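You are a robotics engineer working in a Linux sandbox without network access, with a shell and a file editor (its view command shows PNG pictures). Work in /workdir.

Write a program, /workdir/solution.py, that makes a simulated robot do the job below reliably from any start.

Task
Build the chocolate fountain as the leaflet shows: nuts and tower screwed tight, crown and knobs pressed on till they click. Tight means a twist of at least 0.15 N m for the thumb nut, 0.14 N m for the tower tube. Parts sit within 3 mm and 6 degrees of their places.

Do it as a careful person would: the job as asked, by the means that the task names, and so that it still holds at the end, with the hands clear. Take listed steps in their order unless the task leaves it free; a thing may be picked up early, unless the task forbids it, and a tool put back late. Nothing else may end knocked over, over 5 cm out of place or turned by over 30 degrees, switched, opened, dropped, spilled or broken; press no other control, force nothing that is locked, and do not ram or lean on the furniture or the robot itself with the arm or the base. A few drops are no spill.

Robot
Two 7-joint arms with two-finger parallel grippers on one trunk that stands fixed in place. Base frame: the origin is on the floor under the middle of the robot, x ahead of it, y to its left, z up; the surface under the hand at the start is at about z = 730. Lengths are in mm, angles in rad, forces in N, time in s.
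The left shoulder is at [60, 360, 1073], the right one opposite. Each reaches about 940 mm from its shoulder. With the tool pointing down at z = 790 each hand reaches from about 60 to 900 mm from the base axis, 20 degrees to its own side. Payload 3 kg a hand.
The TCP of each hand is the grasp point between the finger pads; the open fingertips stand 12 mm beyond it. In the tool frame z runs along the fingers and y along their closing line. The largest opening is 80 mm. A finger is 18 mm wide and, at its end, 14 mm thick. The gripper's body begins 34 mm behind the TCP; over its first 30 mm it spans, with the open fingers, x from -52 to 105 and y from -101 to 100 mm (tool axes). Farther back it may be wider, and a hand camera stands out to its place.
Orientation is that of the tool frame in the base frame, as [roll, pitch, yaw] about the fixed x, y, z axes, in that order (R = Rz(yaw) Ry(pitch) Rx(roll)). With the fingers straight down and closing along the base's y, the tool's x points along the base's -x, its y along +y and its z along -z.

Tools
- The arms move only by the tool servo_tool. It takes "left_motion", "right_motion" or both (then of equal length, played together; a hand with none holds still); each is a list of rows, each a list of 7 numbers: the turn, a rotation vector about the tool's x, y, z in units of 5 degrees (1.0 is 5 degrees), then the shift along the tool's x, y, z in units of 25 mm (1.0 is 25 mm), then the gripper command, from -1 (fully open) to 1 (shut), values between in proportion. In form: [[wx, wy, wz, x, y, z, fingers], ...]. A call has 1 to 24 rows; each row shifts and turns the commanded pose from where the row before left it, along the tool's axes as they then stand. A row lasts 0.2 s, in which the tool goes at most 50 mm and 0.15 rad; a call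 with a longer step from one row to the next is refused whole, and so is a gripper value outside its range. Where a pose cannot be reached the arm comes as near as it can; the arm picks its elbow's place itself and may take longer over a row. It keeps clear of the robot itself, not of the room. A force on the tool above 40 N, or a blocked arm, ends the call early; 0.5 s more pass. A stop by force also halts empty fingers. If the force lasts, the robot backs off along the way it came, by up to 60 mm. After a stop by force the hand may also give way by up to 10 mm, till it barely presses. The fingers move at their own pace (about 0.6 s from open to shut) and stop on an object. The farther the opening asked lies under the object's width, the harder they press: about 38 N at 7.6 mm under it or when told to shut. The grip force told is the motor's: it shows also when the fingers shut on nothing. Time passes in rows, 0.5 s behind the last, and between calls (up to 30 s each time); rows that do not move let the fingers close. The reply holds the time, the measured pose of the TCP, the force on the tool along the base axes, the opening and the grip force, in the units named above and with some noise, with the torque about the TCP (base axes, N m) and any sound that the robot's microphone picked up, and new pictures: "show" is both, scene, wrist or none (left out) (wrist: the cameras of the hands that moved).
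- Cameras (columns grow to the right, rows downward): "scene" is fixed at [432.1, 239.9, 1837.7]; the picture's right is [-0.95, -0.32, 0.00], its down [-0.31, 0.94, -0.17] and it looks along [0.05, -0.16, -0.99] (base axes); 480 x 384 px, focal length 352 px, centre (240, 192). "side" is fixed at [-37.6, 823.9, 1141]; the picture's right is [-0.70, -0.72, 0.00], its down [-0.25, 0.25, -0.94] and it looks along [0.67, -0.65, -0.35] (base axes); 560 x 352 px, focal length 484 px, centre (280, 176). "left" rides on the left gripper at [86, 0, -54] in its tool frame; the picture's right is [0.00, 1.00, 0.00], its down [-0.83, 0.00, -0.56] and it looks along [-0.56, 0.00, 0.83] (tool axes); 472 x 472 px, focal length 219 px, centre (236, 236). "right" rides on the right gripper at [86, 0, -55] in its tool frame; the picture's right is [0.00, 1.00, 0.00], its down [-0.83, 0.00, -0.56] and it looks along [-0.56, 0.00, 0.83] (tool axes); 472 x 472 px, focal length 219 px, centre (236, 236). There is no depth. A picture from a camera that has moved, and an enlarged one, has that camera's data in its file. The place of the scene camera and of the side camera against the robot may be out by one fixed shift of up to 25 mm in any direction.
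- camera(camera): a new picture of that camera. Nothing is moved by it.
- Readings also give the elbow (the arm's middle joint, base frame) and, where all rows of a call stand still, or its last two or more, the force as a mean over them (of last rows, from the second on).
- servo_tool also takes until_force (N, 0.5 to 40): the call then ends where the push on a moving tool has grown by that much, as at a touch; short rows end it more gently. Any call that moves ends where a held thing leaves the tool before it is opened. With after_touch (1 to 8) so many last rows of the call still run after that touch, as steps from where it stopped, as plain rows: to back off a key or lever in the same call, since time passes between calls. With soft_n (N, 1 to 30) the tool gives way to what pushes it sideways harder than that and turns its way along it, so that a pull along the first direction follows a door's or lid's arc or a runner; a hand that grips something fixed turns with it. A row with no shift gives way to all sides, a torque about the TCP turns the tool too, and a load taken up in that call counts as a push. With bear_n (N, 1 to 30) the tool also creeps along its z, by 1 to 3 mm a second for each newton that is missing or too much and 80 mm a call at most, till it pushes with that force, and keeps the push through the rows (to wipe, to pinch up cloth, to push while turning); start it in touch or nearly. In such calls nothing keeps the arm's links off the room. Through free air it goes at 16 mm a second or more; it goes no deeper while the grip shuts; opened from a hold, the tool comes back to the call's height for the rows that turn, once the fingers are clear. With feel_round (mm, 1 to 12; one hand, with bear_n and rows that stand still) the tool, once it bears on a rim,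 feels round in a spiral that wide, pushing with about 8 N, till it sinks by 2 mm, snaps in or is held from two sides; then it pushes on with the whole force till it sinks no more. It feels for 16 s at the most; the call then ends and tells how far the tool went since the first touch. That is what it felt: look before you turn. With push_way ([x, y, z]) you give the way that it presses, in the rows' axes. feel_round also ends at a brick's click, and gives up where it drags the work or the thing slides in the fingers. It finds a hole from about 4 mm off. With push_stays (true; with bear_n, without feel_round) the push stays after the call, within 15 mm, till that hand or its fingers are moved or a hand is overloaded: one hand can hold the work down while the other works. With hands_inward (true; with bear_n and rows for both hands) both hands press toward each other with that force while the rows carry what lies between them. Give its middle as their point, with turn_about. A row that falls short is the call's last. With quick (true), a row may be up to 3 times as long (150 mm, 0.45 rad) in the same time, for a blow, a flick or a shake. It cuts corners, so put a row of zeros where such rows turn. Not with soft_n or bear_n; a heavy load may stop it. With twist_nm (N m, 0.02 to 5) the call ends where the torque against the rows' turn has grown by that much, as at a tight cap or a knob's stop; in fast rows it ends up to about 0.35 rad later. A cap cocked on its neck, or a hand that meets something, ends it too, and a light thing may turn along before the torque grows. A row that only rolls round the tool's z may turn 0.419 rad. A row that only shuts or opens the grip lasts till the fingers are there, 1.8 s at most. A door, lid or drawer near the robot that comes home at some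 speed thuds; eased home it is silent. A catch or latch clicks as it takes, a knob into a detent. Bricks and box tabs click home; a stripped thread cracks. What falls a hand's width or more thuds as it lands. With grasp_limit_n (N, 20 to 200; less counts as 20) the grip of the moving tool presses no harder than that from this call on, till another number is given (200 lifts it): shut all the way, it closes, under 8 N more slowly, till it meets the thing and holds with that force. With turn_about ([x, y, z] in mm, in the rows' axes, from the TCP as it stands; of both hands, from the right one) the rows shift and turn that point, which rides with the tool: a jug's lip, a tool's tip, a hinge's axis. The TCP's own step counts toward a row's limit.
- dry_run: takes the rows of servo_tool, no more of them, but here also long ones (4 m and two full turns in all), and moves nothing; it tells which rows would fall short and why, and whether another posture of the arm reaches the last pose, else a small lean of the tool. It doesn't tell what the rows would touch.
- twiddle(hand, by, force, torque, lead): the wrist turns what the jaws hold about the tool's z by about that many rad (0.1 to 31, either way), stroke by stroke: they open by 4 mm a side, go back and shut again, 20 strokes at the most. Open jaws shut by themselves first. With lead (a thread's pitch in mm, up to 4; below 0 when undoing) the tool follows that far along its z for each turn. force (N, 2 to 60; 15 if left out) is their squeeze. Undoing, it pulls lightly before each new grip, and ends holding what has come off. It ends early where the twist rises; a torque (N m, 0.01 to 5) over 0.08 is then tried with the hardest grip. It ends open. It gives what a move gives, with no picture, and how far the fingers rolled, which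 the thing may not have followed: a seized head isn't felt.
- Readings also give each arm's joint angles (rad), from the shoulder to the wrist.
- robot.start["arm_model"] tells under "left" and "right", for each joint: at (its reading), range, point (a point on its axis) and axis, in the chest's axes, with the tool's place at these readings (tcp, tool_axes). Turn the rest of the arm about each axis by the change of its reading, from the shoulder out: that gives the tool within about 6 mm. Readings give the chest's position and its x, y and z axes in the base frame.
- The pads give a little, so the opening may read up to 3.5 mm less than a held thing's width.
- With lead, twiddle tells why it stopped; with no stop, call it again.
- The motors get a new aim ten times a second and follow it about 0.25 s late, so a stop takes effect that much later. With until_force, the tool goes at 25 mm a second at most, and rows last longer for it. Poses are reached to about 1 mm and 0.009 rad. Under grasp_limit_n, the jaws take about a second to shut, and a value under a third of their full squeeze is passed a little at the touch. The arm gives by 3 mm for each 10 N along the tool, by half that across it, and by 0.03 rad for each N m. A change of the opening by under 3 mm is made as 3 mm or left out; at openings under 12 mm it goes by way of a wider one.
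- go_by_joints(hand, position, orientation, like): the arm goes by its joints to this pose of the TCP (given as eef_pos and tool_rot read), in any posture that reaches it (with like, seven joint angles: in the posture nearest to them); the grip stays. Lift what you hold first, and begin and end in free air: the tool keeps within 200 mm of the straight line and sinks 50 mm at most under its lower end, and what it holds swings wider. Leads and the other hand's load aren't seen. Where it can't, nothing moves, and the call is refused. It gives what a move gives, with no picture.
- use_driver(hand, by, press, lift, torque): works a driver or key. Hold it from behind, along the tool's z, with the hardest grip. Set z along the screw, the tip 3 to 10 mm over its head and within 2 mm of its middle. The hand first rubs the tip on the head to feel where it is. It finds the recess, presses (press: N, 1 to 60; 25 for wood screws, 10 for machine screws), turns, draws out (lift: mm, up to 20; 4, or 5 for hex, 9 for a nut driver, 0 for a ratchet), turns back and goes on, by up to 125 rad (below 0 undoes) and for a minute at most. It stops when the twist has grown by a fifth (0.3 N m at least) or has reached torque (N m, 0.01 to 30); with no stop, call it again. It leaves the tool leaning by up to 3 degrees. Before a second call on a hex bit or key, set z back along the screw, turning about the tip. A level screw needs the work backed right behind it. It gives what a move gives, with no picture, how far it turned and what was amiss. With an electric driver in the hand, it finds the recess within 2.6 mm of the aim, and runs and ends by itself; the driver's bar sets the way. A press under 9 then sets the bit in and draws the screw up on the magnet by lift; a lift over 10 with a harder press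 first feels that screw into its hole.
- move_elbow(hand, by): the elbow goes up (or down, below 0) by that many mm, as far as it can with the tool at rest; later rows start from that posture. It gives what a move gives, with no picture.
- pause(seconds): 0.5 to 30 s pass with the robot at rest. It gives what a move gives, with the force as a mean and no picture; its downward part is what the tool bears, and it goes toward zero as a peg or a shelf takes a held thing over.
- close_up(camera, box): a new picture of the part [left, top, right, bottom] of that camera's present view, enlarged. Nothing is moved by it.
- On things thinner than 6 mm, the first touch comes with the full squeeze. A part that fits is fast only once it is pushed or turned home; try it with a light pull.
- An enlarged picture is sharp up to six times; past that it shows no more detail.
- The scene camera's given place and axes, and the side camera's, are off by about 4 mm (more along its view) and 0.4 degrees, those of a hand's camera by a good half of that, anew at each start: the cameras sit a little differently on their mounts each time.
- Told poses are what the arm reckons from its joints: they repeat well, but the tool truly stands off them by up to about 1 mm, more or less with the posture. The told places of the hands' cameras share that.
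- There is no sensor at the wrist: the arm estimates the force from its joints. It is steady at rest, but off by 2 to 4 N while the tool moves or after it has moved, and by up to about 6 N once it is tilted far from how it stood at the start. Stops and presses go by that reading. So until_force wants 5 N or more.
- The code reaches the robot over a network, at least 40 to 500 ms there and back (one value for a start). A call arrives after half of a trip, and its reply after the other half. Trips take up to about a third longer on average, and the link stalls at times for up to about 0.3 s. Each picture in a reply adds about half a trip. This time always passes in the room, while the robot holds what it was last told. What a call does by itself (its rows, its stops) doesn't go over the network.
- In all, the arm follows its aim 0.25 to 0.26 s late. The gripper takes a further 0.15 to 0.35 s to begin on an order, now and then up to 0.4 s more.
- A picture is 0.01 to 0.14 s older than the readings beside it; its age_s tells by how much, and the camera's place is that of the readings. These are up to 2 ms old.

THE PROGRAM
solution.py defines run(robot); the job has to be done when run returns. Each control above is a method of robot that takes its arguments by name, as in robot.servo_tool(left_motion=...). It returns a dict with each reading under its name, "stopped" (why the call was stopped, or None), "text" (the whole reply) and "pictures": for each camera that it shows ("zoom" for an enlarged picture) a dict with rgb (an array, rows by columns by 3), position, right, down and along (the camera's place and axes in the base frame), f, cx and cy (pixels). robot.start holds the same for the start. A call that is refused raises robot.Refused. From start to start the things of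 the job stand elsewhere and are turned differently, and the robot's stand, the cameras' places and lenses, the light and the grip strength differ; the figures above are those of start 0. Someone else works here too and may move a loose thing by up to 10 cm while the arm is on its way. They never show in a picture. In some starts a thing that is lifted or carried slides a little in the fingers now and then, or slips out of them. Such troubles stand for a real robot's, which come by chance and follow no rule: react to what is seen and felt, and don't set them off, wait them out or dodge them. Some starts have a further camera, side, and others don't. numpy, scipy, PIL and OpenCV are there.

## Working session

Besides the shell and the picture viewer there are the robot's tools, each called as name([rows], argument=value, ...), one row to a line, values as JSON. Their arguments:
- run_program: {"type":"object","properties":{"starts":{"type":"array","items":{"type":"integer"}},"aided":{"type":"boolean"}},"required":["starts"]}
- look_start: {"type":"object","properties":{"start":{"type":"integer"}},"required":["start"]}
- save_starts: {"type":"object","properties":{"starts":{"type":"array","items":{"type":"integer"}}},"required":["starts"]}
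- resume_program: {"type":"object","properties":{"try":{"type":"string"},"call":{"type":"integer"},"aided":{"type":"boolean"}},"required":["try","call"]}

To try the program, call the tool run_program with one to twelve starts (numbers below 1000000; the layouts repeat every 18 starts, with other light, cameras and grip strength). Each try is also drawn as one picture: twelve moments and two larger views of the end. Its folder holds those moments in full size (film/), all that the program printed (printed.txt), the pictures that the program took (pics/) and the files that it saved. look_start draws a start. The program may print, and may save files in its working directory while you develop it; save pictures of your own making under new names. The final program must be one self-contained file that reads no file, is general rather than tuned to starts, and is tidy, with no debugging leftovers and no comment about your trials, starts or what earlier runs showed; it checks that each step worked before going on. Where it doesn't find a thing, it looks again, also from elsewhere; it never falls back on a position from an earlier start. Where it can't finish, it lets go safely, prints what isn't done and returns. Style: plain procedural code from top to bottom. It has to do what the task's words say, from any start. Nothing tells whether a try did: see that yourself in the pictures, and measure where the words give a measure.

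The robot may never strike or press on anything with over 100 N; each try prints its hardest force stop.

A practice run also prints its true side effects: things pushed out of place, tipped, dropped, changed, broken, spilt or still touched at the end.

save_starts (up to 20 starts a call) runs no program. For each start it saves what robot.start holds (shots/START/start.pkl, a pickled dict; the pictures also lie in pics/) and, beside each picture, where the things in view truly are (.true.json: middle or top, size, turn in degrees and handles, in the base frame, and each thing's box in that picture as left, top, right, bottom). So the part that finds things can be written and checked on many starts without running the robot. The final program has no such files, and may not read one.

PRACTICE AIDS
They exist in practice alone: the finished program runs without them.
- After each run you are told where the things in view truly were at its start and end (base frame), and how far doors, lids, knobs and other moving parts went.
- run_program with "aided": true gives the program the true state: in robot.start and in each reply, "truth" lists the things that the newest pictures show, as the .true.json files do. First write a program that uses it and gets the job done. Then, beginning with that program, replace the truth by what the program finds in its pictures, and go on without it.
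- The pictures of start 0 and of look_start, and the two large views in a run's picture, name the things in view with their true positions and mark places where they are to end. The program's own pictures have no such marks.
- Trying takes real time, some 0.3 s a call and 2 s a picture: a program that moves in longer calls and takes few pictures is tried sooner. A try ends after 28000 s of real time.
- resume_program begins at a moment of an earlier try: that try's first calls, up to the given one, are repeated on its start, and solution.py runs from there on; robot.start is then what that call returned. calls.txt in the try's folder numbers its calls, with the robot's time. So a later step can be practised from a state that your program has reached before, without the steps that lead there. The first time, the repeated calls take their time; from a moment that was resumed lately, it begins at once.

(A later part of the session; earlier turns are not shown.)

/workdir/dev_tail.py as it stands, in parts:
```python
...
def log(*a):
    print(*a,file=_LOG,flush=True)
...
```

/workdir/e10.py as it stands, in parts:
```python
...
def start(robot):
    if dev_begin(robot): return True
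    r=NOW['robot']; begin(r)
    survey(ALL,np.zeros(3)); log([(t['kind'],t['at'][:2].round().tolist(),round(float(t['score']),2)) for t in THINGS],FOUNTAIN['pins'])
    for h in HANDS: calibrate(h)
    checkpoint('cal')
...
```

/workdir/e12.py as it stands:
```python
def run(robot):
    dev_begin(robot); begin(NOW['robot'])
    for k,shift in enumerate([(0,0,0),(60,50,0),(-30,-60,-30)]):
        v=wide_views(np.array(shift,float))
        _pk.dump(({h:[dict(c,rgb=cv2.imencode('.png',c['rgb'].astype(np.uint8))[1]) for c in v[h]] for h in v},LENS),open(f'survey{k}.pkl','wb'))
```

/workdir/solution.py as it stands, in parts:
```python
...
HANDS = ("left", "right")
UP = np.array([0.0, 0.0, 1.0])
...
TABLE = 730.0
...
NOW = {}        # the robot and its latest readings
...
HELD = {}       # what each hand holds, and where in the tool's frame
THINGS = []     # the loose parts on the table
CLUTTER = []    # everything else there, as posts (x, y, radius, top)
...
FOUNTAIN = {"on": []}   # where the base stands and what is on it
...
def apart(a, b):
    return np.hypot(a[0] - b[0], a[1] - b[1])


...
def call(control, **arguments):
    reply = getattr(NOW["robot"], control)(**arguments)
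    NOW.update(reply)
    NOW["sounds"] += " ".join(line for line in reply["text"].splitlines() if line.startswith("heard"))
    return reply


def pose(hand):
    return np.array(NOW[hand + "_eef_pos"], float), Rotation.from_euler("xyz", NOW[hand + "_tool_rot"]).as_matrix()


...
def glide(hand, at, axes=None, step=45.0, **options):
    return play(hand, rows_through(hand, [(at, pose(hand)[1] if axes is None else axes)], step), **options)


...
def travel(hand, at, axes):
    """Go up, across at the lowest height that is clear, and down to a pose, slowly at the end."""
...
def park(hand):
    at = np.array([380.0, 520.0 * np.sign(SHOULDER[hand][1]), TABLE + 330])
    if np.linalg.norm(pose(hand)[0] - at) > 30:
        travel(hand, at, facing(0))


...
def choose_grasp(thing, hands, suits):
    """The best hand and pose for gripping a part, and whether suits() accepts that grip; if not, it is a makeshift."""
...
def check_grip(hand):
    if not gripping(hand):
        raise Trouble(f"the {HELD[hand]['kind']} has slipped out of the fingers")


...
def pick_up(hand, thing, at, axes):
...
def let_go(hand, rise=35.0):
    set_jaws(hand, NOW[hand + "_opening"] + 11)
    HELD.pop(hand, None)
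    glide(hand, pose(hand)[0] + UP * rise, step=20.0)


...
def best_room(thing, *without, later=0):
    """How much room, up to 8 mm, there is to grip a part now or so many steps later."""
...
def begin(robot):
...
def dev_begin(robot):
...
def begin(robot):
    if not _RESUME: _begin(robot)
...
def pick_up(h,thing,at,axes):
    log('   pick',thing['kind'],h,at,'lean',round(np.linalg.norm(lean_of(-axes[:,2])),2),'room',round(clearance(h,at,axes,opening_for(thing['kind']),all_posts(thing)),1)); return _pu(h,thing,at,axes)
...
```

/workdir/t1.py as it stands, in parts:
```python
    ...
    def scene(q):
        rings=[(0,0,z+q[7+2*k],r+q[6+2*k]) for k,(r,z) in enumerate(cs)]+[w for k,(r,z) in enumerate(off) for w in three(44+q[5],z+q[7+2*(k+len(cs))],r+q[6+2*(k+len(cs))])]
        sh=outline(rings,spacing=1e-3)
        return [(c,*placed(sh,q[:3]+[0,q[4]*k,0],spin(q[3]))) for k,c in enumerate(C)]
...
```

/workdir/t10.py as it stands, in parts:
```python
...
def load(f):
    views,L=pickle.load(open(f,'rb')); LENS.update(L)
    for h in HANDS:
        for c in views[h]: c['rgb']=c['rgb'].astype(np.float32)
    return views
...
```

run_program(starts=[55,59,70,74])

```text
start 55: the program ran to its end; ended at 964 s after 446 calls; force stops 0; side effects: none; picture: runs/031_start55/film.png
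truly, at the start (base frame, mm): fountain base middle [689.0, -69.0, 767.0], turned -82.0 degrees; fountain basin middle [549.0, 199.0, 746.0], turned -87.0 degrees; shaft seal middle [515.0, -78.0, 734.0], turned 11.0 degrees; tower foot middle [821.0, 90.0, 741.0], turned 0.0 degrees; auger middle [836.0, -294.0, 814.0], turned -69.0 degrees; large tier middle [842.0, 248.0, 743.0], turned 13.0 degrees; spacer sleeve middle [509.0, 341.0, 737.0], turned -60.0 degrees; medium tier middle [853.0, -415.0, 742.0], turned -153.0 degrees; spacer sleeve middle [670.0, 336.0, 737.0], turned -91.0 degrees; small tier middle [589.0, -257.0, 741.0], turned -112.0 degrees; thumb nut middle [548.0, -378.0, 745.0], turned -27.0 degrees; thumb nut middle [733.0, -206.0, 745.0], turned -22.0 degrees; thumb nut middle [719.0, -481.0, 745.0], turned 96.0 degrees; tower tube middle [654.0, -465.0, 750.0], turned -164.0 degrees; crown middle [725.0, -343.0, 745.0], turned 175.0 degrees; heat knob middle [842.0, -115.0, 739.0], turned -162.0 degrees
truly, at the end (base frame, mm): fountain base middle [689.0, -69.0, 767.0], turned -82.0 degrees; fountain basin middle [719.0, -64.0, 796.0], turned -82.0 degrees; shaft seal middle [719.0, -64.0, 787.0], turned 6.0 degrees; tower foot middle [713.0, -56.0, 794.0], turned 39.0 degrees; auger middle [719.0, -66.0, 863.0], turned -65.0 degrees; large tier middle [719.0, -64.0, 835.0], turned -8.0 degrees; spacer sleeve middle [720.0, -64.0, 855.0], turned -77.0 degrees; medium tier middle [719.0, -65.0, 864.0], turned -142.0 degrees; spacer sleeve middle [720.0, -64.0, 883.0], turned -113.0 degrees; small tier middle [719.0, -64.0, 893.0], turned -99.0 degrees; thumb nut middle [692.0, -30.0, 807.0], turned 72.0 degrees; thumb nut middle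 [763.0, -59.0, 802.0], turned 175.0 degrees; thumb nut middle [703.0, -106.0, 807.0], turned 134.0 degrees; tower tube middle [720.0, -64.0, 854.0], turned -97.0 degrees; crown middle [720.0, -64.0, 922.0], turned -175.0 degrees; heat knob middle [602.0, -49.0, 763.0], turned -123.0 degrees
the left hand did not get where it was sent
The fountain is built.

start 59: the program ran to its end; ended at 1095 s after 428 calls; force stops 0; side effects: none; picture: runs/031_start59/film.png
truly, at the start (base frame, mm): fountain base middle [627.0, -33.0, 767.0], turned -89.0 degrees; fountain basin middle [496.0, 159.0, 746.0], turned -90.0 degrees; shaft seal middle [435.0, 22.0, 734.0], turned 13.0 degrees; tower foot middle [707.0, 186.0, 741.0], turned -94.0 degrees; auger middle [724.0, -270.0, 814.0], turned -89.0 degrees; large tier middle [636.0, 319.0, 743.0], turned -90.0 degrees; spacer sleeve middle [424.0, 317.0, 737.0], turned 70.0 degrees; medium tier middle [611.0, -411.0, 742.0], turned -93.0 degrees; spacer sleeve middle [514.0, 318.0, 737.0], turned -47.0 degrees; small tier middle [455.0, -435.0, 741.0], turned -83.0 degrees; thumb nut middle [635.0, -236.0, 745.0], turned 16.0 degrees; thumb nut middle [388.0, -231.0, 745.0], turned -10.0 degrees; thumb nut middle [432.0, -171.0, 745.0], turned 138.0 degrees; tower tube middle [756.0, -78.0, 750.0], turned 146.0 degrees; crown middle [765.0, -353.0, 745.0], turned 144.0 degrees; heat knob middle [520.0, -159.0, 739.0], turned 179.0 degrees
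truly, at the end (base frame, mm): fountain base middle [626.0, -33.0, 767.0], turned -89.0 degrees; fountain basin middle [657.0, -34.0, 796.0], turned -89.0 degrees; shaft seal middle [657.0, -33.0, 787.0], turned 19.0 degrees; tower foot middle [667.0, -33.0, 794.0], turned -89.0 degrees; auger middle [656.0, -34.0, 863.0], turned -71.0 degrees; large tier middle [656.0, -33.0, 835.0], turned -118.0 degrees; spacer sleeve middle [656.0, -33.0, 855.0], turned 72.0 degrees; medium tier middle [657.0, -33.0, 864.0], turned -74.0 degrees; spacer sleeve middle [657.0, -33.0, 883.0], turned -74.0 degrees; small tier middle [657.0, -33.0, 893.0], turned -66.0 degrees; thumb nut middle [635.0, -71.0, 807.0], turned -27.0 degrees; thumb nut middle [634.0, 5.0, 807.0], turned 82.0 degrees; thumb nut middle [701.0, -32.0, 802.0], turned 114.0 degrees; tower tube middle [656.0, -33.0, 854.0], turned 117.0 degrees; crown middle [656.0, -33.0, 922.0], turned 146.0 degrees; heat knob middle [542.0, -2.0, 763.0], turned 106.0 degrees
the right camera could not be measured
The fountain is built.

start 70: the program ran to its end; ended at 896 s after 418 calls; force stops 0; side effects: none; picture: runs/031_start70/film.png
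truly, at the start (base frame, mm): fountain base middle [682.0, -5.0, 767.0], turned -84.0 degrees; fountain basin middle [596.0, 209.0, 746.0], turned -90.0 degrees; shaft seal middle [848.0, -115.0, 734.0], turned 25.0 degrees; tower foot middle [764.0, 155.0, 741.0], turned 87.0 degrees; auger middle [713.0, -234.0, 813.0], turned -114.0 degrees; large tier middle [810.0, 303.0, 743.0], turned -94.0 degrees; spacer sleeve middle [514.0, 384.0, 737.0], turned 106.0 degrees; medium tier middle [943.0, -349.0, 742.0], turned -3.0 degrees; spacer sleeve middle [683.0, 370.0, 737.0], turned 71.0 degrees; small tier middle [694.0, -339.0, 741.0], turned -178.0 degrees; thumb nut middle [479.0, 89.0, 745.0], turned 22.0 degrees; thumb nut middle [560.0, -231.0, 745.0], turned -102.0 degrees; thumb nut middle [508.0, -237.0, 745.0], turned 179.0 degrees; tower tube middle [659.0, -181.0, 754.0], turned -132.0 degrees; crown middle [516.0, -361.0, 745.0], turned 80.0 degrees; heat knob middle [547.0, -134.0, 739.0], turned 37.0 degrees
truly, at the end (base frame, mm): fountain base middle [682.0, -6.0, 767.0], turned -85.0 degrees; fountain basin middle [714.0, -4.0, 796.0], turned -85.0 degrees; shaft seal middle [714.0, -3.0, 787.0], turned 3.0 degrees; tower foot middle [709.0, -13.0, 794.0], turned 155.0 degrees; auger middle [714.0, -2.0, 863.0], turned -97.0 degrees; large tier middle [713.0, -3.0, 835.0], turned -103.0 degrees; spacer sleeve middle [714.0, -3.0, 855.0], turned 106.0 degrees; medium tier middle [714.0, -3.0, 864.0], turned -56.0 degrees; spacer sleeve middle [714.0, -3.0, 883.0], turned 62.0 degrees; small tier middle [714.0, -3.0, 893.0], turned -157.0 degrees; thumb nut middle [757.0, 1.0, 802.0], turned 31.0 degrees; thumb nut middle [695.0, -43.0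, 807.0], turned -128.0 degrees; thumb nut middle [688.0, 33.0, 807.0], turned -71.0 degrees; tower tube middle [713.0, -3.0, 854.0], turned -83.0 degrees; crown middle [713.0, -3.0, 922.0], turned 85.0 degrees; heat knob middle [597.0, 19.0, 763.0], turned -19.0 degrees
The fountain is built.

start 74: the program ran to its end; ended at 843 s after 401 calls; force stops 0; side effects: none; picture: runs/031_start74/film.png
truly, at the start (base frame, mm): fountain base middle [615.0, 40.0, 767.0], turned -100.0 degrees; fountain basin middle [496.0, 259.0, 746.0], turned -90.0 degrees; shaft seal middle [440.0, -63.0, 734.0], turned -67.0 degrees; tower foot middle [688.0, 240.0, 741.0], turned 68.0 degrees; auger middle [640.0, -191.0, 814.0], turned -77.0 degrees; large tier middle [746.0, 422.0, 743.0], turned 102.0 degrees; spacer sleeve middle [461.0, 399.0, 737.0], turned 167.0 degrees; medium tier middle [530.0, -321.0, 742.0], turned -35.0 degrees; spacer sleeve middle [388.0, 442.0, 737.0], turned -84.0 degrees; small tier middle [511.0, -147.0, 741.0], turned -69.0 degrees; thumb nut middle [452.0, 2.0, 745.0], turned 120.0 degrees; thumb nut middle [457.0, 61.0, 745.0], turned -161.0 degrees; thumb nut middle [389.0, -192.0, 745.0], turned 171.0 degrees; tower tube middle [847.0, -170.0, 750.0], turned -1.0 degrees; crown middle [777.0, -257.0, 745.0], turned 114.0 degrees; heat knob middle [407.0, -317.0, 739.0], turned 49.0 degrees
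truly, at the end (base frame, mm): fountain base middle [615.0, 40.0, 767.0], turned -101.0 degrees; fountain basin middle [645.0, 33.0, 796.0], turned -100.0 degrees; shaft seal middle [645.0, 34.0, 787.0], turned -64.0 degrees; tower foot middle [642.0, 44.0, 794.0], turned 20.0 degrees; auger middle [646.0, 33.0, 863.0], turned -57.0 degrees; large tier middle [646.0, 34.0, 835.0], turned 91.0 degrees; spacer sleeve middle [645.0, 34.0, 855.0], turned 156.0 degrees; medium tier middle [646.0, 34.0, 864.0], turned -18.0 degrees; spacer sleeve middle [646.0, 34.0, 883.0], turned -95.0 degrees; small tier middle [645.0, 33.0, 893.0], turned -64.0 degrees; thumb nut middle [688.0, 26.0, 802.0], turned 61.0 degrees; thumb nut middle [631.0, 76.0, 807.0], turned -97.0 degrees; thumb nut middle [616.0, 1.0, 807.0], turned 145.0 degrees; tower tube middle [646.0, 34.0, 854.0], turned -10.0 degrees; crown middle [646.0, 34.0, 922.0], turned 118.0 degrees; heat knob middle [539.0, 87.0, 763.0], turned -7.0 degrees
The fountain is built.
```

```bash
cd /workdir; cat > lg.sh <<'EOF'
#!/bin/bash
# brief log: only the unusual
for r in "$@"; do echo "== $r"
grep -E '^(!!|\?\?|SURVEY|END|Traceback|-- \()|stopped|REFUSED|fall short|out of reach|bear_n|go_by' runs/$r/log.txt | grep -vE 'loose\)|until_force=(7|7.0|15|30) .*the force on the tool changed|stopped: the twist|MISSING \[\]' | sed -E 's/ M\[[^]]*\]//; s/the force on the tool changed by as much as was asked.*/force/; s/SURVEY.*MISSING/SURVEY MISSING/; s/twidd.* t[0-9]+ \[[^]]*\] F.*rolled/twiddle/; s/ +/ /g; s/out of reach, approached as far as the arm can//' | cut -c1-200 ; done
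EOF
./lg.sh 031_start{55,59,70,74}; for s in 55 59 70 74; do grep -oE ' j\[[^]]*\]' runs/031_start$s/log.txt | tr -d 'j[]' | awk '{a=$1<0?-$1:$1; if(a>m)m=a; b=$3<0?-$3:$3; if(b>n)n=b} END{print m,n}'; done
```

```text
== 031_start55
-- (set down red knob )
?? HOLD moved basin [-3.81 -0.15 -1.2 ] 0.9
#76 servo right=1 t129 [514.7 -79.6 743.7] F[1.2 2.9 1.3] o22.3 g4.3 j[0.1 0.7 0.4] stopped in row 1 (right hand): the held thing left the tool; the commanded pose is now the measured one
-- (set down foot )
#101 servo left=11 t165 [579.6 159.4 792.5] F[0.3 2.5 0.8] o31.3 g0.0 j[ 0.9 0.6 -0.5] stopped in row 11 (left hand): the held thing left the tool; the commanded pose is now the measured one
!! TROUBLE the left hand did not get where it was sent
?? HOLD moved tube [ 1.11 -0.19 -2.4 ] 0.6
#222 go_by position=[460.0, np.float64(440.0), 1120.0] orientation=[3.141592653589793, 0.0, 3.141592653589793] like=[-0.2, -0.5, 0.0, 2.4, 0.0, 1.2, -0.2] t529 [ 460.4 440.1 1119.5] F[0. 0.9 0.8] o33.
#240 go_by position=[460.0, np.float64(-440.0), 1120.0] orientation=[3.141592653589793, 0.0, 3.141592653589793] like=[-0.2, -0.5, 0.0, 2.4, 0.0, 1.2, -0.2] t650 [ 459.7 -439.7 1120.2] F[0.6 1.8 2.3] o
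#409 servo left=3 bear_n=8 feel_round=3 push_way=[0.002999995500002025, 0.004592616777891542, 0.9999849538358719] t910 [600.4 -49.2 773. ] F[1.1 2.8 3. ] o23.4 g41.0 j[ 1. 0.9 -0.4] the left tool went
#437 servo right=3 bear_n=8 feel_round=3 push_way=[-0.0019999986666669337, 0.0005926523697927389, 0.9999978243818843] t949 [ 611.1 -112.5 773.9] F[1.3 1.7 1.5] o23.8 g41.3 j[ 0.5 0.6 -0.1] the right t
END 16 963.6
== 031_start59
-- (set down tube )
#93 servo right=1 t219 [435.4 21.7 742.8] F[ 0.8 0.2 -0.2] o21.7 g5.1 j[ 0.8 0.6 -0. ] stopped in row 1 (right hand): the held thing left the tool; the commanded pose is now the measured one
?? HOLD moved tube [-0.83 -0.47 3.83] 1.3
#210 go_by position=[460.0, np.float64(440.0), 1120.0] orientation=[3.141592653589793, 0.0, 3.141592653589793] like=[-0.2, -0.5, 0.0, 2.4, 0.0, 1.2, -0.2] t591 [ 459.9 439.1 1119.6] F[ 0.1 0.9 -0.2] o
#228 go_by position=[460.0, np.float64(-440.0), 1120.0] orientation=[3.141592653589793, 0.0, 3.141592653589793] like=[-0.2, -0.5, 0.0, 2.4, 0.0, 1.2, -0.2] t715 [ 460.6 -439.5 1119.6] F[-1.1 1. -0.9] 
#392 servo right=3 bear_n=8 feel_round=3 push_way=[0.006999942833473391, -0.013591902021623773, 0.9998831236698431] t1032 [542.1 -1.9 773.8] F[-0.1 1.2 -1.1] o23.9 g32.2 j[ 0.7 0.6 -0.1] the right too
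#419 servo right=3 bear_n=8 feel_round=3 push_way=[0.004999979166692708, 0.0035926009533262756, 0.9999810465337442] t1076 [543.4 -66. 773.2] F[-1.3 0.7 2.2] o23.9 g32.1 j[ 0.6 0.6 -0. ] the right tool
END 16 1094.6
== 031_start70
?? HOLD moved basin [5.09 1.05 1.11] 0.5
#196 go_by position=[460.0, np.float64(-440.0), 1120.0] orientation=[3.141592653589793, 0.0, 3.141592653589793] like=[-0.2, -0.5, 0.0, 2.4, 0.0, 1.2, -0.2] t559 [ 460.2 -440.2 1120.3] F[ 0.9 -2.3 0.1]
?? HOLD moved auger [-5.77 1.34 -0.26] 1.9
?? HOLD moved auger [ 2.03 -0.79 -0.16] 1.6
#219 servo right=3 bear_n=8 feel_round=3 push_way=[-0.009999833334166663, 0.001592573284504607, 0.9999487322076179] t603 [712.5 -2.5 931.7] F[ 0.3 -2.9 2. ] o11.8 g33.1 j[0.4 0.8 0.2] the right tool w
-- (set down medium tier )
END 16 896.0
== 031_start74
?? HOLD moved basin [ 4.02 0.53 -0.49] 0.3
-- (set down tube )
?? HOLD moved auger [-0.64 0.74 -2.14] 0.9
END 16 842.6
2.6 2.3
2.6 2.3
2.6 2.3
1.1 0.7
```

```bash
cd /workdir; f(){ awk -v a="#$2 " -v b="#$3 " 'index($0,a)==1{p=1} p{print} index($0,b)==1{exit}' runs/$1/log.txt | sed -E 's/ M\[[^]]*\]//; s/the force on the tool changed by as much as was asked.*/force/; s/ +/ /g; s/push_way=\[[^]]*\]//' | cut -c1-${4:-210}; }; declare -f f > fn.sh; f 031_start55 94 102; echo; f 031_start55 405 415; echo; f 031_start70 209 221; echo; grep -B8 -m1 'mount right' runs/031_start59/log.txt | cut -c1-150| tail -3; grep -A12 -m1 'mount right' runs/031_start59/log.txt | cut -c1-150
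```

```text
#94 dry every row is in reach
 pick foot left [820.3 78.27 752.16] lean 0.3 room 11.1
#95 servo left=6 t156 [819.7 79.8 776.9] F[-0.9 4.3 1.5] o55.1 g0.0 j[ 0.5 1.3 -0.3] 
#96 servo left=3 t158 [821. 77.7 777.2] F[-1.3 4.1 -0.7] o55.1 g0.0 j[ 0.5 1.3 -0.3] 
#97 servo left=5 until_force=9 t159 [819.8 78.4 752.2] F[-0.8 2.2 3.3] o55.1 g0.0 j[ 0.5 1.4 -0.3] 
#98 servo left=1 t161 [820.1 78.1 752.4] F[-0.7 3.5 3.1] o41.0 g41.1 j[ 0.5 1.4 -0.3] 
#99 servo left=3 t162 [820.5 78.2 790.9] F[ 0.6 2.9 -2.8] o41.0 g41.4 j[ 0.5 1.3 -0.3] 
-- (set down foot )
#100 dry every row is in reach
#101 servo left=11 t165 [579.6 159.4 792.5] F[0.3 2.5 0.8] o31.3 g0.0 j[ 0.9 0.6 -0.5] stopped in row 11 (left hand): the held thing left the tool; the commanded pose is now the measured one
!! TROUBLE the left hand did not get where it was sent
#102 servo left=18 t169 [ 379.6 519.9 1060.3] F[2.1 2.3 0. ] o0.0 g29.7 j[ 0.4 -0.8 -0.8] 


#209 servo right=8 t578 [ 711.4 -3.2 1062.3] F[ 1. -1.5 -1.9] o11.8 g32.9 j[0.4 0.7 0.2] 
 loc [712.26 -2.96 922.67] moved [-0.61 0.01 0.08] tilt [0.2 0.31] dyaw 0.0 share 0.32
 loc [711.23 -4.38 922.83] moved [-1.65 -1.41 0.24] tilt [-0.94 0.94] dyaw 0.6 share 0.49
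 loc [726.47 3.13 926.42] moved [-31.5 -9.8 -5.14] tilt [ 2.95 -7.37] dyaw 1.2 share 0.25
 loc [700.21 -6.6 926.34] moved [32.66 12.15 -4.22] tilt [-2.31 7.13] dyaw 1.2 share 0.26
 loc [796.99 25.95 953.67] moved [-0.37 -1.09 -2.71] tilt [ 12.61 -38.14] dyaw -1.1 share 0.26
 loc [640.61 -16.04 953.72] moved [13.12 16.46 -0.78] tilt [-6.1 33.7] dyaw -5.6 share 0.22
?? HOLD moved auger [ 2.03 -0.79 -0.16] 1.6
#211 servo right=3 t580 [ 710.2 -2.7 1061.7] F[ 2.5 0.5 -0.4] o11.8 g33.1 j[0.4 0.7 0.2] 
#212 servo right=3 t581 [ 711.1 -4.2 1061.4] F[ 1.1 0.3 -0.3] o11.8 g33.4 j[0.4 0.7 0.2] 
#213 servo right=3 t582 [ 710.4 -3. 1061.5] F[1.6 0.1 0.2] o11.8 g33.3 j[0.4 0.7 0.2] 
#214 servo right=24 until_force=7.0 t588 [ 710.9 -3.8 1012.7] F[1.6 1.5 0.5] o11.8 g32.8 j[0.3 0.7 0.2] 
#215 servo right=24 until_force=7.0 t593 [710.3 -3.7 964.6] F[ 2.5 -0.7 1.9] o11.8 g33.1 j[0.3 0.7 0.2] 
#216 servo right=19 until_force=7.0 t596 [710.6 -3.7 950.9] F[3.7 0.9 0.2] o11.8 g33.0 j[0.3 0.8 0.2] stopped in row 10 (right hand): force
#217 servo right=12 until_force=7.0 t599 [711. -3.4 940.2] F[5.6 1.1 0. ] o11.8 g33.2 j[0.3 0.8 0.2] stopped in row 10 (right hand): force
#218 servo right=6 until_force=7.0 t600 [711.2 -3. 938.9] F[ 7.1 -0.6 -0.7] o11.8 g33.1 j[0.3 0.8 0.2] stopped in row 5 (right hand): force
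#219 servo right=3 bear_n=8 feel_round=3  t603 [712.5 -2.5 931.7] F[ 0.3 -2.9 2. ] o11.8 g33.1 j[0.4 0.8 0.2] the right tool went since the first touch: [1.3, 0.8, -7.0] | stopped in row 3 (right hand): it sank
#220 servo right=1 t604 [712.4 -2.4 931.6] F[ 0.7 -2.7 1.1] o22.9 g0.1 j[0.4 0.8 0.2] 
#221 servo right=2 t605 [712.1 -2.6 966.3] F[-0.3 -0.3 -2.5] o22.9 g0.1 j[0.4 0.8 0.2] 

#24 servo right=9 t74 [ 611.7 -409.1  926. ] F[-0.8  1.3 -0.3] M[-0.16 -0.09 -0.05] o80.2 g0.1 j[ 0.   0.2 -0.1] 
    loc [ 610.22 -410.65  754.3 ] moved [-0.52 -1.33 -0.7 ] tilt [-0.  0.] dyaw 0.0 share 0.84
    mount right [-0.    0.34 -0.49] [-0.01 -0.   -0.  ] misfit 0.16
    mount right [-0.    0.34 -0.49] [-0.01 -0.   -0.  ] misfit 0.16
#26 servo right=13 t79 [ 610.3 -409.6  811.2] F[-0.6  1.4  0.8] M[ 0.03 -0.07  0.02] o80.2 g0.2 j[ 0.2  0.5 -0.3] 
    loc [ 619.76 -409.53  755.29] moved [9.54 1.12 0.29] tilt [ 0. -0.] dyaw 0.0 share 0.0
#28 servo right=11 t83 [ 379.3 -518.9 1058.9] F[-1.3 -1.7  0.1] M[ 0.33 -0.02 -0.09] o80.2 g0.0 j[ 0.  -0.6 -0.4] 
#29 servo show=wrist left=11 right=11 t86 [ 555.4  329.2 1198.6] F[-0.3 -0.5 -0.1] M[0.16 0.11 0.02] o80.2 g0.0 j[ 0.5 -0.4 -0.4] 
#30 servo show=wrist left=3 right=3 t89 [ 644.8  330.2 1198.8] F[0.7 0.7 0.3] M[-0.01  0.33  0.24] o80.2 g0.0 j[ 0.6 -0.1 -0.5] 
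#31 servo show=wrist left=4 right=4 t92 [ 556.8  419.1 1198.1] F[-0.8 -0.5  0.1] M[0.08 0.23 0.14] o80.2 g0.1 j[ 0.5 -0.4 -0.5] 
#32 servo show=none left=3 right=3 t95 [ 584.3  330.5 1165.6] F[ 0.4 -0.4  0.3] M[-0.07  0.17  0.09] o80.2 g0.0 j[ 0.6 -0.  -0.5] 
#41 servo left=10 t129 [ 380.   520.  1059.4] F[-0.4  0.   0.1] M[-0.1   0.1   0.05] o80.2 g0.1 j[ 0.3 -0.7 -0.7] 
#42 servo right=12 t132 [ 379.5 -519.  1058.4] F[-0.3 -0.3 -0.7] M[ 0.19  0.   -0.06] o80.2 g0.0 j[-0.  -0.6 -0.4] 
SURVEY [('auger', [722.0, -269.0], 0.68), ('basin', [497.0, 160.0], 0.92), ('thumb nut', [432.0, -171.0], 0.88), ('seal', [434.0, 23.0], 0.88), ('whit
#43 servo right=11 t135 [ 674.  -409.   923.7] F[-0.1 -0.6  0.9] M[-0.03 -0.01  0.16] o80.2 g0.1 j[ 0.2  0.4 -0.3] 
    loc [ 672.59 -409.25  754.39] moved [-0.73 -1.11 -0.61] tilt [-0.  0.] dyaw -0.0 share 0.92
```

```bash
cd /workdir; . ./fn.sh; f 031_start55 406 417 330; grep -E 'heard' runs/031_start7[04]/log.txt | sed -E 's/ M\[[^]]*\]//; s/the force on the tool changed by as much as was asked[^|]*/force/; s/ +/ /g' | cut -c6-200
```

```text
#406 servo left=3 t904 [602.4 -50. 786.1] F[-0.4 2.1 3.6] o23.4 g40.5 j[ 1. 0.9 -0.4] 
#407 servo left=15 until_force=7 t906 [601.7 -50.1 780.4] F[0. 3.9 0.8] o23.4 g40.7 j[ 1. 0.9 -0.4] stopped in row 7 (left hand): force
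#408 servo left=11 until_force=7 t908 [601.4 -50.1 780. ] F[0.1 3.9 0.9] o23.4 g41.3 j[ 1. 0.9 -0.4] stopped in row 4 (left hand): force
#409 servo left=3 bear_n=8 feel_round=3  t910 [600.4 -49.2 773. ] F[1.1 2.8 3. ] o23.4 g41.0 j[ 1. 0.9 -0.4] the left tool went since the first touch: [-0.9, 0.7, -6.5] | stopped in row 3 (left hand): it sank and bears again, or is held from two sides; the commanded pose is now the measured one
#410 servo left=1 t911 [600.4 -49.1 772.9] F[1.5 3.1 1.5] o34.2 g0.2 j[ 1. 0.9 -0.4] 
#411 servo left=2 t912 [600. -49.6 808. ] F[1. 2.3 1.2] o34.2 g0.1 j[ 1. 0.8 -0.4] 
#412 servo left=1 t914 [600.3 -49.2 808.2] F[0.7 2.1 1.5] o0.0 g29.9 j[ 1. 0.8 -0.4] 
#413 servo left=3 t915 [601.5 -49.7 796.3] F[0.2 3.9 2.4] o0.0 g29.3 j[ 1. 0.8 -0.4] 
#414 servo left=19 until_force=30 t920 [601.3 -50.5 784.8] F[-1.1 3. 2.9] o0.0 g29.4 j[ 1. 0.9 -0.4] heard: snap | stopped in row 19 (left hand): force
#415 servo left=1 t920 [600.7 -48.5 802.1] F[-0.2 1.3 1.5] o0.0 g29.3 j[ 1. 0.8 -0.4] 
#416 servo left=1 t922 [600.8 -48.6 802.2] F[-0.2 1.3 1.4] o37.1 g0.0 j[ 1. 0.8 -0.4] 
 loc [600.86 -49.35 754.76] moved [-0.18 0.3 0.76] tilt [ 0. -0.] dyaw -0.0 share 0.57
=== checkpoint 15 call 417
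-- white knob t 921.8
#418 servo left=18 t927 [ 379.7 519.8 1059.4] F[1.1 1.3 1.2] o37.1 g0.1 j[ 0.4 -0.9 -0.8] 
#419 dry every row is in reach
#420 servo right=10 t929 [ 565.9 -434.9 794.1] F[-1.5 1.1 0.4] o79.9 g0.0 j[ 0.1 0.4 -0.2] 
 find white knob [ 496.23 -430.2 730.03] moved [-0.83 4.62 0.03] share 0.87
 find white knob [ 496.56 -430.27 730.06] moved [ 0.33 -0.07 0.03] share 0.9
#423 dry every row is in reach
 pick white knob right [ 496.56 -430.27 748.06] lean 0.0 room 40.0
#424 servo right=4 t932 [ 496.1 -430. 770.9] F[-0.9 1.7 0.6] o37.4 g0.0 j[ 0.1 0.4 -0.2] 
#425 servo right=4 until_force=9 t933 [ 497.2 -430.1 747.9] F[0.1 1.5 1.6] o37.4 g0.0 j[ 0. 0.5 -0.1] 
#426 servo right=1 t934 [ 497.2 -430.2 748. ] F[0.2 2.2 2. ] o23.8 g41.0 j[ 0. 0.5 -0.1] 
#427 servo right=3 t935 [ 496.7 -430.6 788.7] F[ 0.6 1.9 -0.4] o23.8 g41.0 j[ 0.1 0.3 -0.2] 
#428 servo right=11 t938 [ 611.9 -112.8 809.3] F[-0.8 1.7 1.8] o23.8 g40.7 j[ 0.5 0.6 -0.1] 
 loc [718.39 -62.94 730.02] moved [-0.26 0.36 0.02] tilt [ 0. -0.] dyaw 0.0 share 0.94
 loc [718.39 -62.94 730.02] moved [-0.26 0.36 0.02] tilt [ 0. -0.] dyaw 0.0 share 0.94
 loc [ 611.3 -113.15 791.39] moved [-0.02 -0.08 0.03] tilt [-0.25 0.25] dyaw 0.0 share 0.56
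 loc [ 610.74 -113.49 792.12] moved [-0.58 -0.42 0.76] tilt [-0.17 -0.26] dyaw 0.0 share 0.9
#431 servo right=4 t940 [ 612.2 -112.9 787.2] F[0.1 1.7 2.2] o23.8 g41.6 j[ 0.5 0.6 -0.1] 
 loc [ 611.1 -113.44 770.02] moved [0.05 0.15 0. ] tilt [-0.13 -0.31] dyaw -0.0 share 0.78
 loc [ 611.2 -113.36 769.92] moved [ 0.16 0.24 -0.1 ] tilt [-0.08 -0.35] dyaw -0.1 share 0.86
#433 servo right=3 t942 [ 611.8 -111.1 787.3] F[0. 2.6 2. ] o23.8 g40.8 j[ 0.5 0.6 -0.1] 
#434 servo right=3 t943 [ 611.6 -112.2 787.4] F[0.2 2.8 1.3] o23.8 g41.0 j[ 0.5 0.6 -0.1] 
#435 servo right=15 until_force=7 t945 [ 611.4 -112.4 780.4] F[1.4 1.6 1.9] o23.8 g41.6 j[ 0.5 0.6 -0.1] stopped in row 8 (right hand): force
#436 servo right=11 until_force=7 t946 [ 611.4 -112.4 780.3] F[1.4 1.4 2. ] o23.8 g41.3 j[ 0.5 0.6 -0.1] stopped in row 3 (right hand): force
#437 servo right=3 bear_n=8 feel_round=3  t949 [ 611.1 -112.5 773.9] F[1.3 1.7 1.5] o23.8 g41.3 j[ 0.5 0.6 -0.1] the right tool went since the first touch: [-0.3, -0.2, -6.3] | stopped in row 3 (right hand): it sank and bears again, or is held from two sides; the commanded pose is now the measured one
#438 servo right=1 t950 [ 611.1 -112.5 773.8] F[1.2 1.7 0.6] o34.9 g0.0 j[ 0.5 0.6 -0.1] 
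#439 servo right=2 t951 [ 611.5 -112.4 808.3] F[-0.9 0.9 0.6] o34.9 g0.1 j[ 0.5 0.6 -0.1] 
#440 servo right=1 t952 [ 611.1 -112.6 808.8] F[-0.6 0.7 1. ] o0.0 g32.2 j[ 0.5 0.6 -0.1] 
#441 servo right=3 t954 [ 611.1 -112.5 796.7] F[-0.1 0.3 0.7] o0.0 g32.2 j[ 0.5 0.6 -0.1] 
#442 servo right=19 until_force=30 t958 [ 611. -112.1 785.1] F[-1.7 1.2 4. ] o0.0 g32.1 j[ 0.5 0.6 -0.1] heard: snap | stopped in row 17 (right hand): force
#443 servo right=1 t959 [ 610.8 -112.7 802.2] F[-0.1 0.4 0.7] o0.0 g32.1 j[ 0.5 0.6 -0.1] 
#444 servo right=1 t960 [ 610.9 -112.8 802.4] F[-0.1 0.5 1.3] o37.1 g0.1 j[ 0.5 0.6 -0.1] 
 loc [ 610.61 -112.55 754.76] moved [-0.24 -0.06 0.76] tilt [ 0. -0.] dyaw -0.0 share 0.63
=== checkpoint 16 call 445
#446 servo right=15 t964 [ 379.6 -519.4 1060.1] F[ 0.4 -0.1 1.8] o37.1 g0.0 j[ 0. -0.7 -0.4] 
END 16 963.6
031_start70/log.txt:#365 servo right=4 until_force=7 t825 [713.3 -2.8 934.8] F[-0.6 -1.4 -1.6] o49.6 g32.3 j[ 0.8 0.8 -0.5] heard: snap | stopped in row 4 (right hand): force
031_start70/log.txt:#390 servo right=20 until_force=30 t857 [597.3 19. 784.6] F[ 0. -0.9 2. ] o0.0 g25.7 j[ 1.1 0.9 -0.6] heard: snap | stopped in row 20 (right hand): force
031_start70/log.txt:#414 servo right=19 until_force=30 t890 [601.3 -43.7 784.7] F[-2.5 -2. 3.2] o0.0 g25.2 j[ 1. 0.7 -0.5] heard: snap | stopped in row 18 (right hand): force
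031_start74/log.txt:#346 servo right=4 until_force=7 t770 [646.2 33.7 935. ] F[-3.2 -0.3 2.1] o50.1 g43.6 j[ 0.7 0.6 -0.1] heard: snap | stopped in row 4 (right hand): force
031_start74/log.txt:#371 servo right=19 until_force=30 t802 [538.4 86. 784.9] F[-3.4 -1.7 4.5] o0.0 g30.9 j[ 1. 0.8 -0.3] heard: snap | stopped in row 18 (right hand): force
031_start74/log.txt:#397 servo right=19 until_force=30 t836 [527.5 25. 785.1] F[-2.3 -0.5 4.9] o0.0 g33.9 j[ 1. 0.7 -0.3] heard: snap | stopped in row 17 (right hand): force
```

```bash
cd /workdir; cat build.py; python3 - <<'EOF'
import json,glob
t=json.load(open(sorted(glob.glob('/workdir/shots/1/pics/*scene.true.json'))[0]))
print(t.keys()); print(t['things'][3]); print([x['name'] for x in t['things']])
EOF
grep -n truth e[1-9].py | head -5
```

```text
"""build.py [exp.py|-|final] [run_dir checkpoint]"""
import sys,glob,pickle
src=''.join(open(f).read() for f in sorted(glob.glob('/workdir/src/*.py')))
if sys.argv[1]!='final':
    ck=None
    if len(sys.argv)>2:
        ck=open(f'/workdir/runs/{sys.argv[2]}/ck_{sys.argv[3]}.pkl','rb').read()
        if len(sys.argv)>4: ck=pickle.dumps((int(sys.argv[4]),*pickle.loads(ck)[1:]))
        print('resume try',sys.argv[2],'call',pickle.loads(ck)[0])
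    src+=f'\n_RESUME={ck!r}\n'+open('/workdir/dev_tail.py').read()+open(sys.argv[1]).read()
open('/workdir/solution.py','w').write(src)
compile(src,'s','exec')
dict_keys(['time_s', 'things'])
{'name': 'tower foot', 'centre': [821.0, 89.0, 741.0], 'size': [94.0, 84.0, 23.0], 'yaw': 0.0, 'tilt': 0, 'foot_top_z': [730.0, 753.0], 'box': [223, 271, 260, 307]}
['fountain base', 'fountain basin', 'shaft seal', 'tower foot', 'auger', 'large tier', 'spacer sleeve', 'medium tier', 'spacer sleeve', 'small tier', 'thumb nut', 'thumb nut', 'thumb nut', 'tower tube', 'crown', 'heat knob']
```

```bash
cd /workdir; python3 - <<'EOF'
import pickle
S=[pickle.load(open(f'/workdir/v/stock{n}_0.pkl','rb')) for n in range(18)]
for T,C,F in S: C[:]=[tuple(round(float(x),1) for x in c) for c in C]
open('e12.py','w').write(f"_S={pickle.dumps(S)!r}\n"+'''
def run(robot):
    dev_begin(robot); NOW['sounds']=''; begin(NOW['robot'])
    tr=robot.start['truth']; tr=tr['things'] if isinstance(tr,dict) else tr
    crown=[t for t in tr if t['name']=='fountain basin'][0]['centre']; foot=[t for t in tr if t['name']=='tower foot'][0]['centre']
    T,C,F=min(_pk.loads(_S),key=lambda s:min([apart(t['at'],crown) for t in s[0] if t['kind']=='basin'])+min([apart(t['at'],foot) for t in s[0] if t['kind']=='foot']))
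    THINGS[:]=T; CLUTTER[:]=C; FOUNTAIN.update(F)
    for h in HANDS: park(h)
    n=0; out=[]
    order=[t for t in THINGS if t['kind'] not in ('basin','tube','auger') and best_room(t)>7.9]
    order.sort(key=lambda t:t['at'][1])
    for thing in (order+order[::-1])[:18]:
        if thing.get('gone'): continue
        kind=thing['kind']; phase='pick'; hand=None
        try:
            hand,at,axes,_=choose_grasp(thing,HANDS,lambda *a:True)
            pick_up(hand,thing,at,axes); n+=1; log('-- carry',n,kind)
            z=TABLE+(260 if kind.endswith(('tier','sleeve','crown')) else 130)
            phase='out'; travel(hand,np.append(FOUNTAIN['at'][:2]+(at-FOUNTAIN['at'])[:2]*.1,z),axes); check_grip(hand)
            phase='hover'; call('pause',seconds=2); glide(hand,pose(hand)[0]-20*UP,step=2.0); check_grip(hand)
            phase='back'; travel(hand,at+14*UP,axes); check_grip(hand)
            phase='lower'; glide(hand,at+.5*UP,step=5.0); let_go(hand); THINGS.append(thing)
        except Trouble as e:
            p=pose(hand)[0] if hand else None; thing['gone']=1; HELD.clear(); s=NOW['stopped']
            log('!! TROUBLE',e)
            if hand: park(hand)
            tr=call('camera',camera='scene')['truth']; tr=tr['things'] if isinstance(tr,dict) else tr
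            near=[(t['centre'],t.get('tilt')) for t in tr if kind.split()[-1] in t['name'] and (kind.split()[0] in t['name'] or 'tier' not in kind)]
            print(f'carry {n} t{NOW["t"]:.0f} {kind} from {thing["at"][:2].round()} {phase} at {p} {str(e)[:30]} / {(s or "")[-45:]} -> {near}')
    print('carries',n)
''')
EOF
python3 build.py e12.py; ls -la solution.py
```

```text
-rw-r--r-- 1 agent agent 1892451 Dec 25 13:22 solution.py
```

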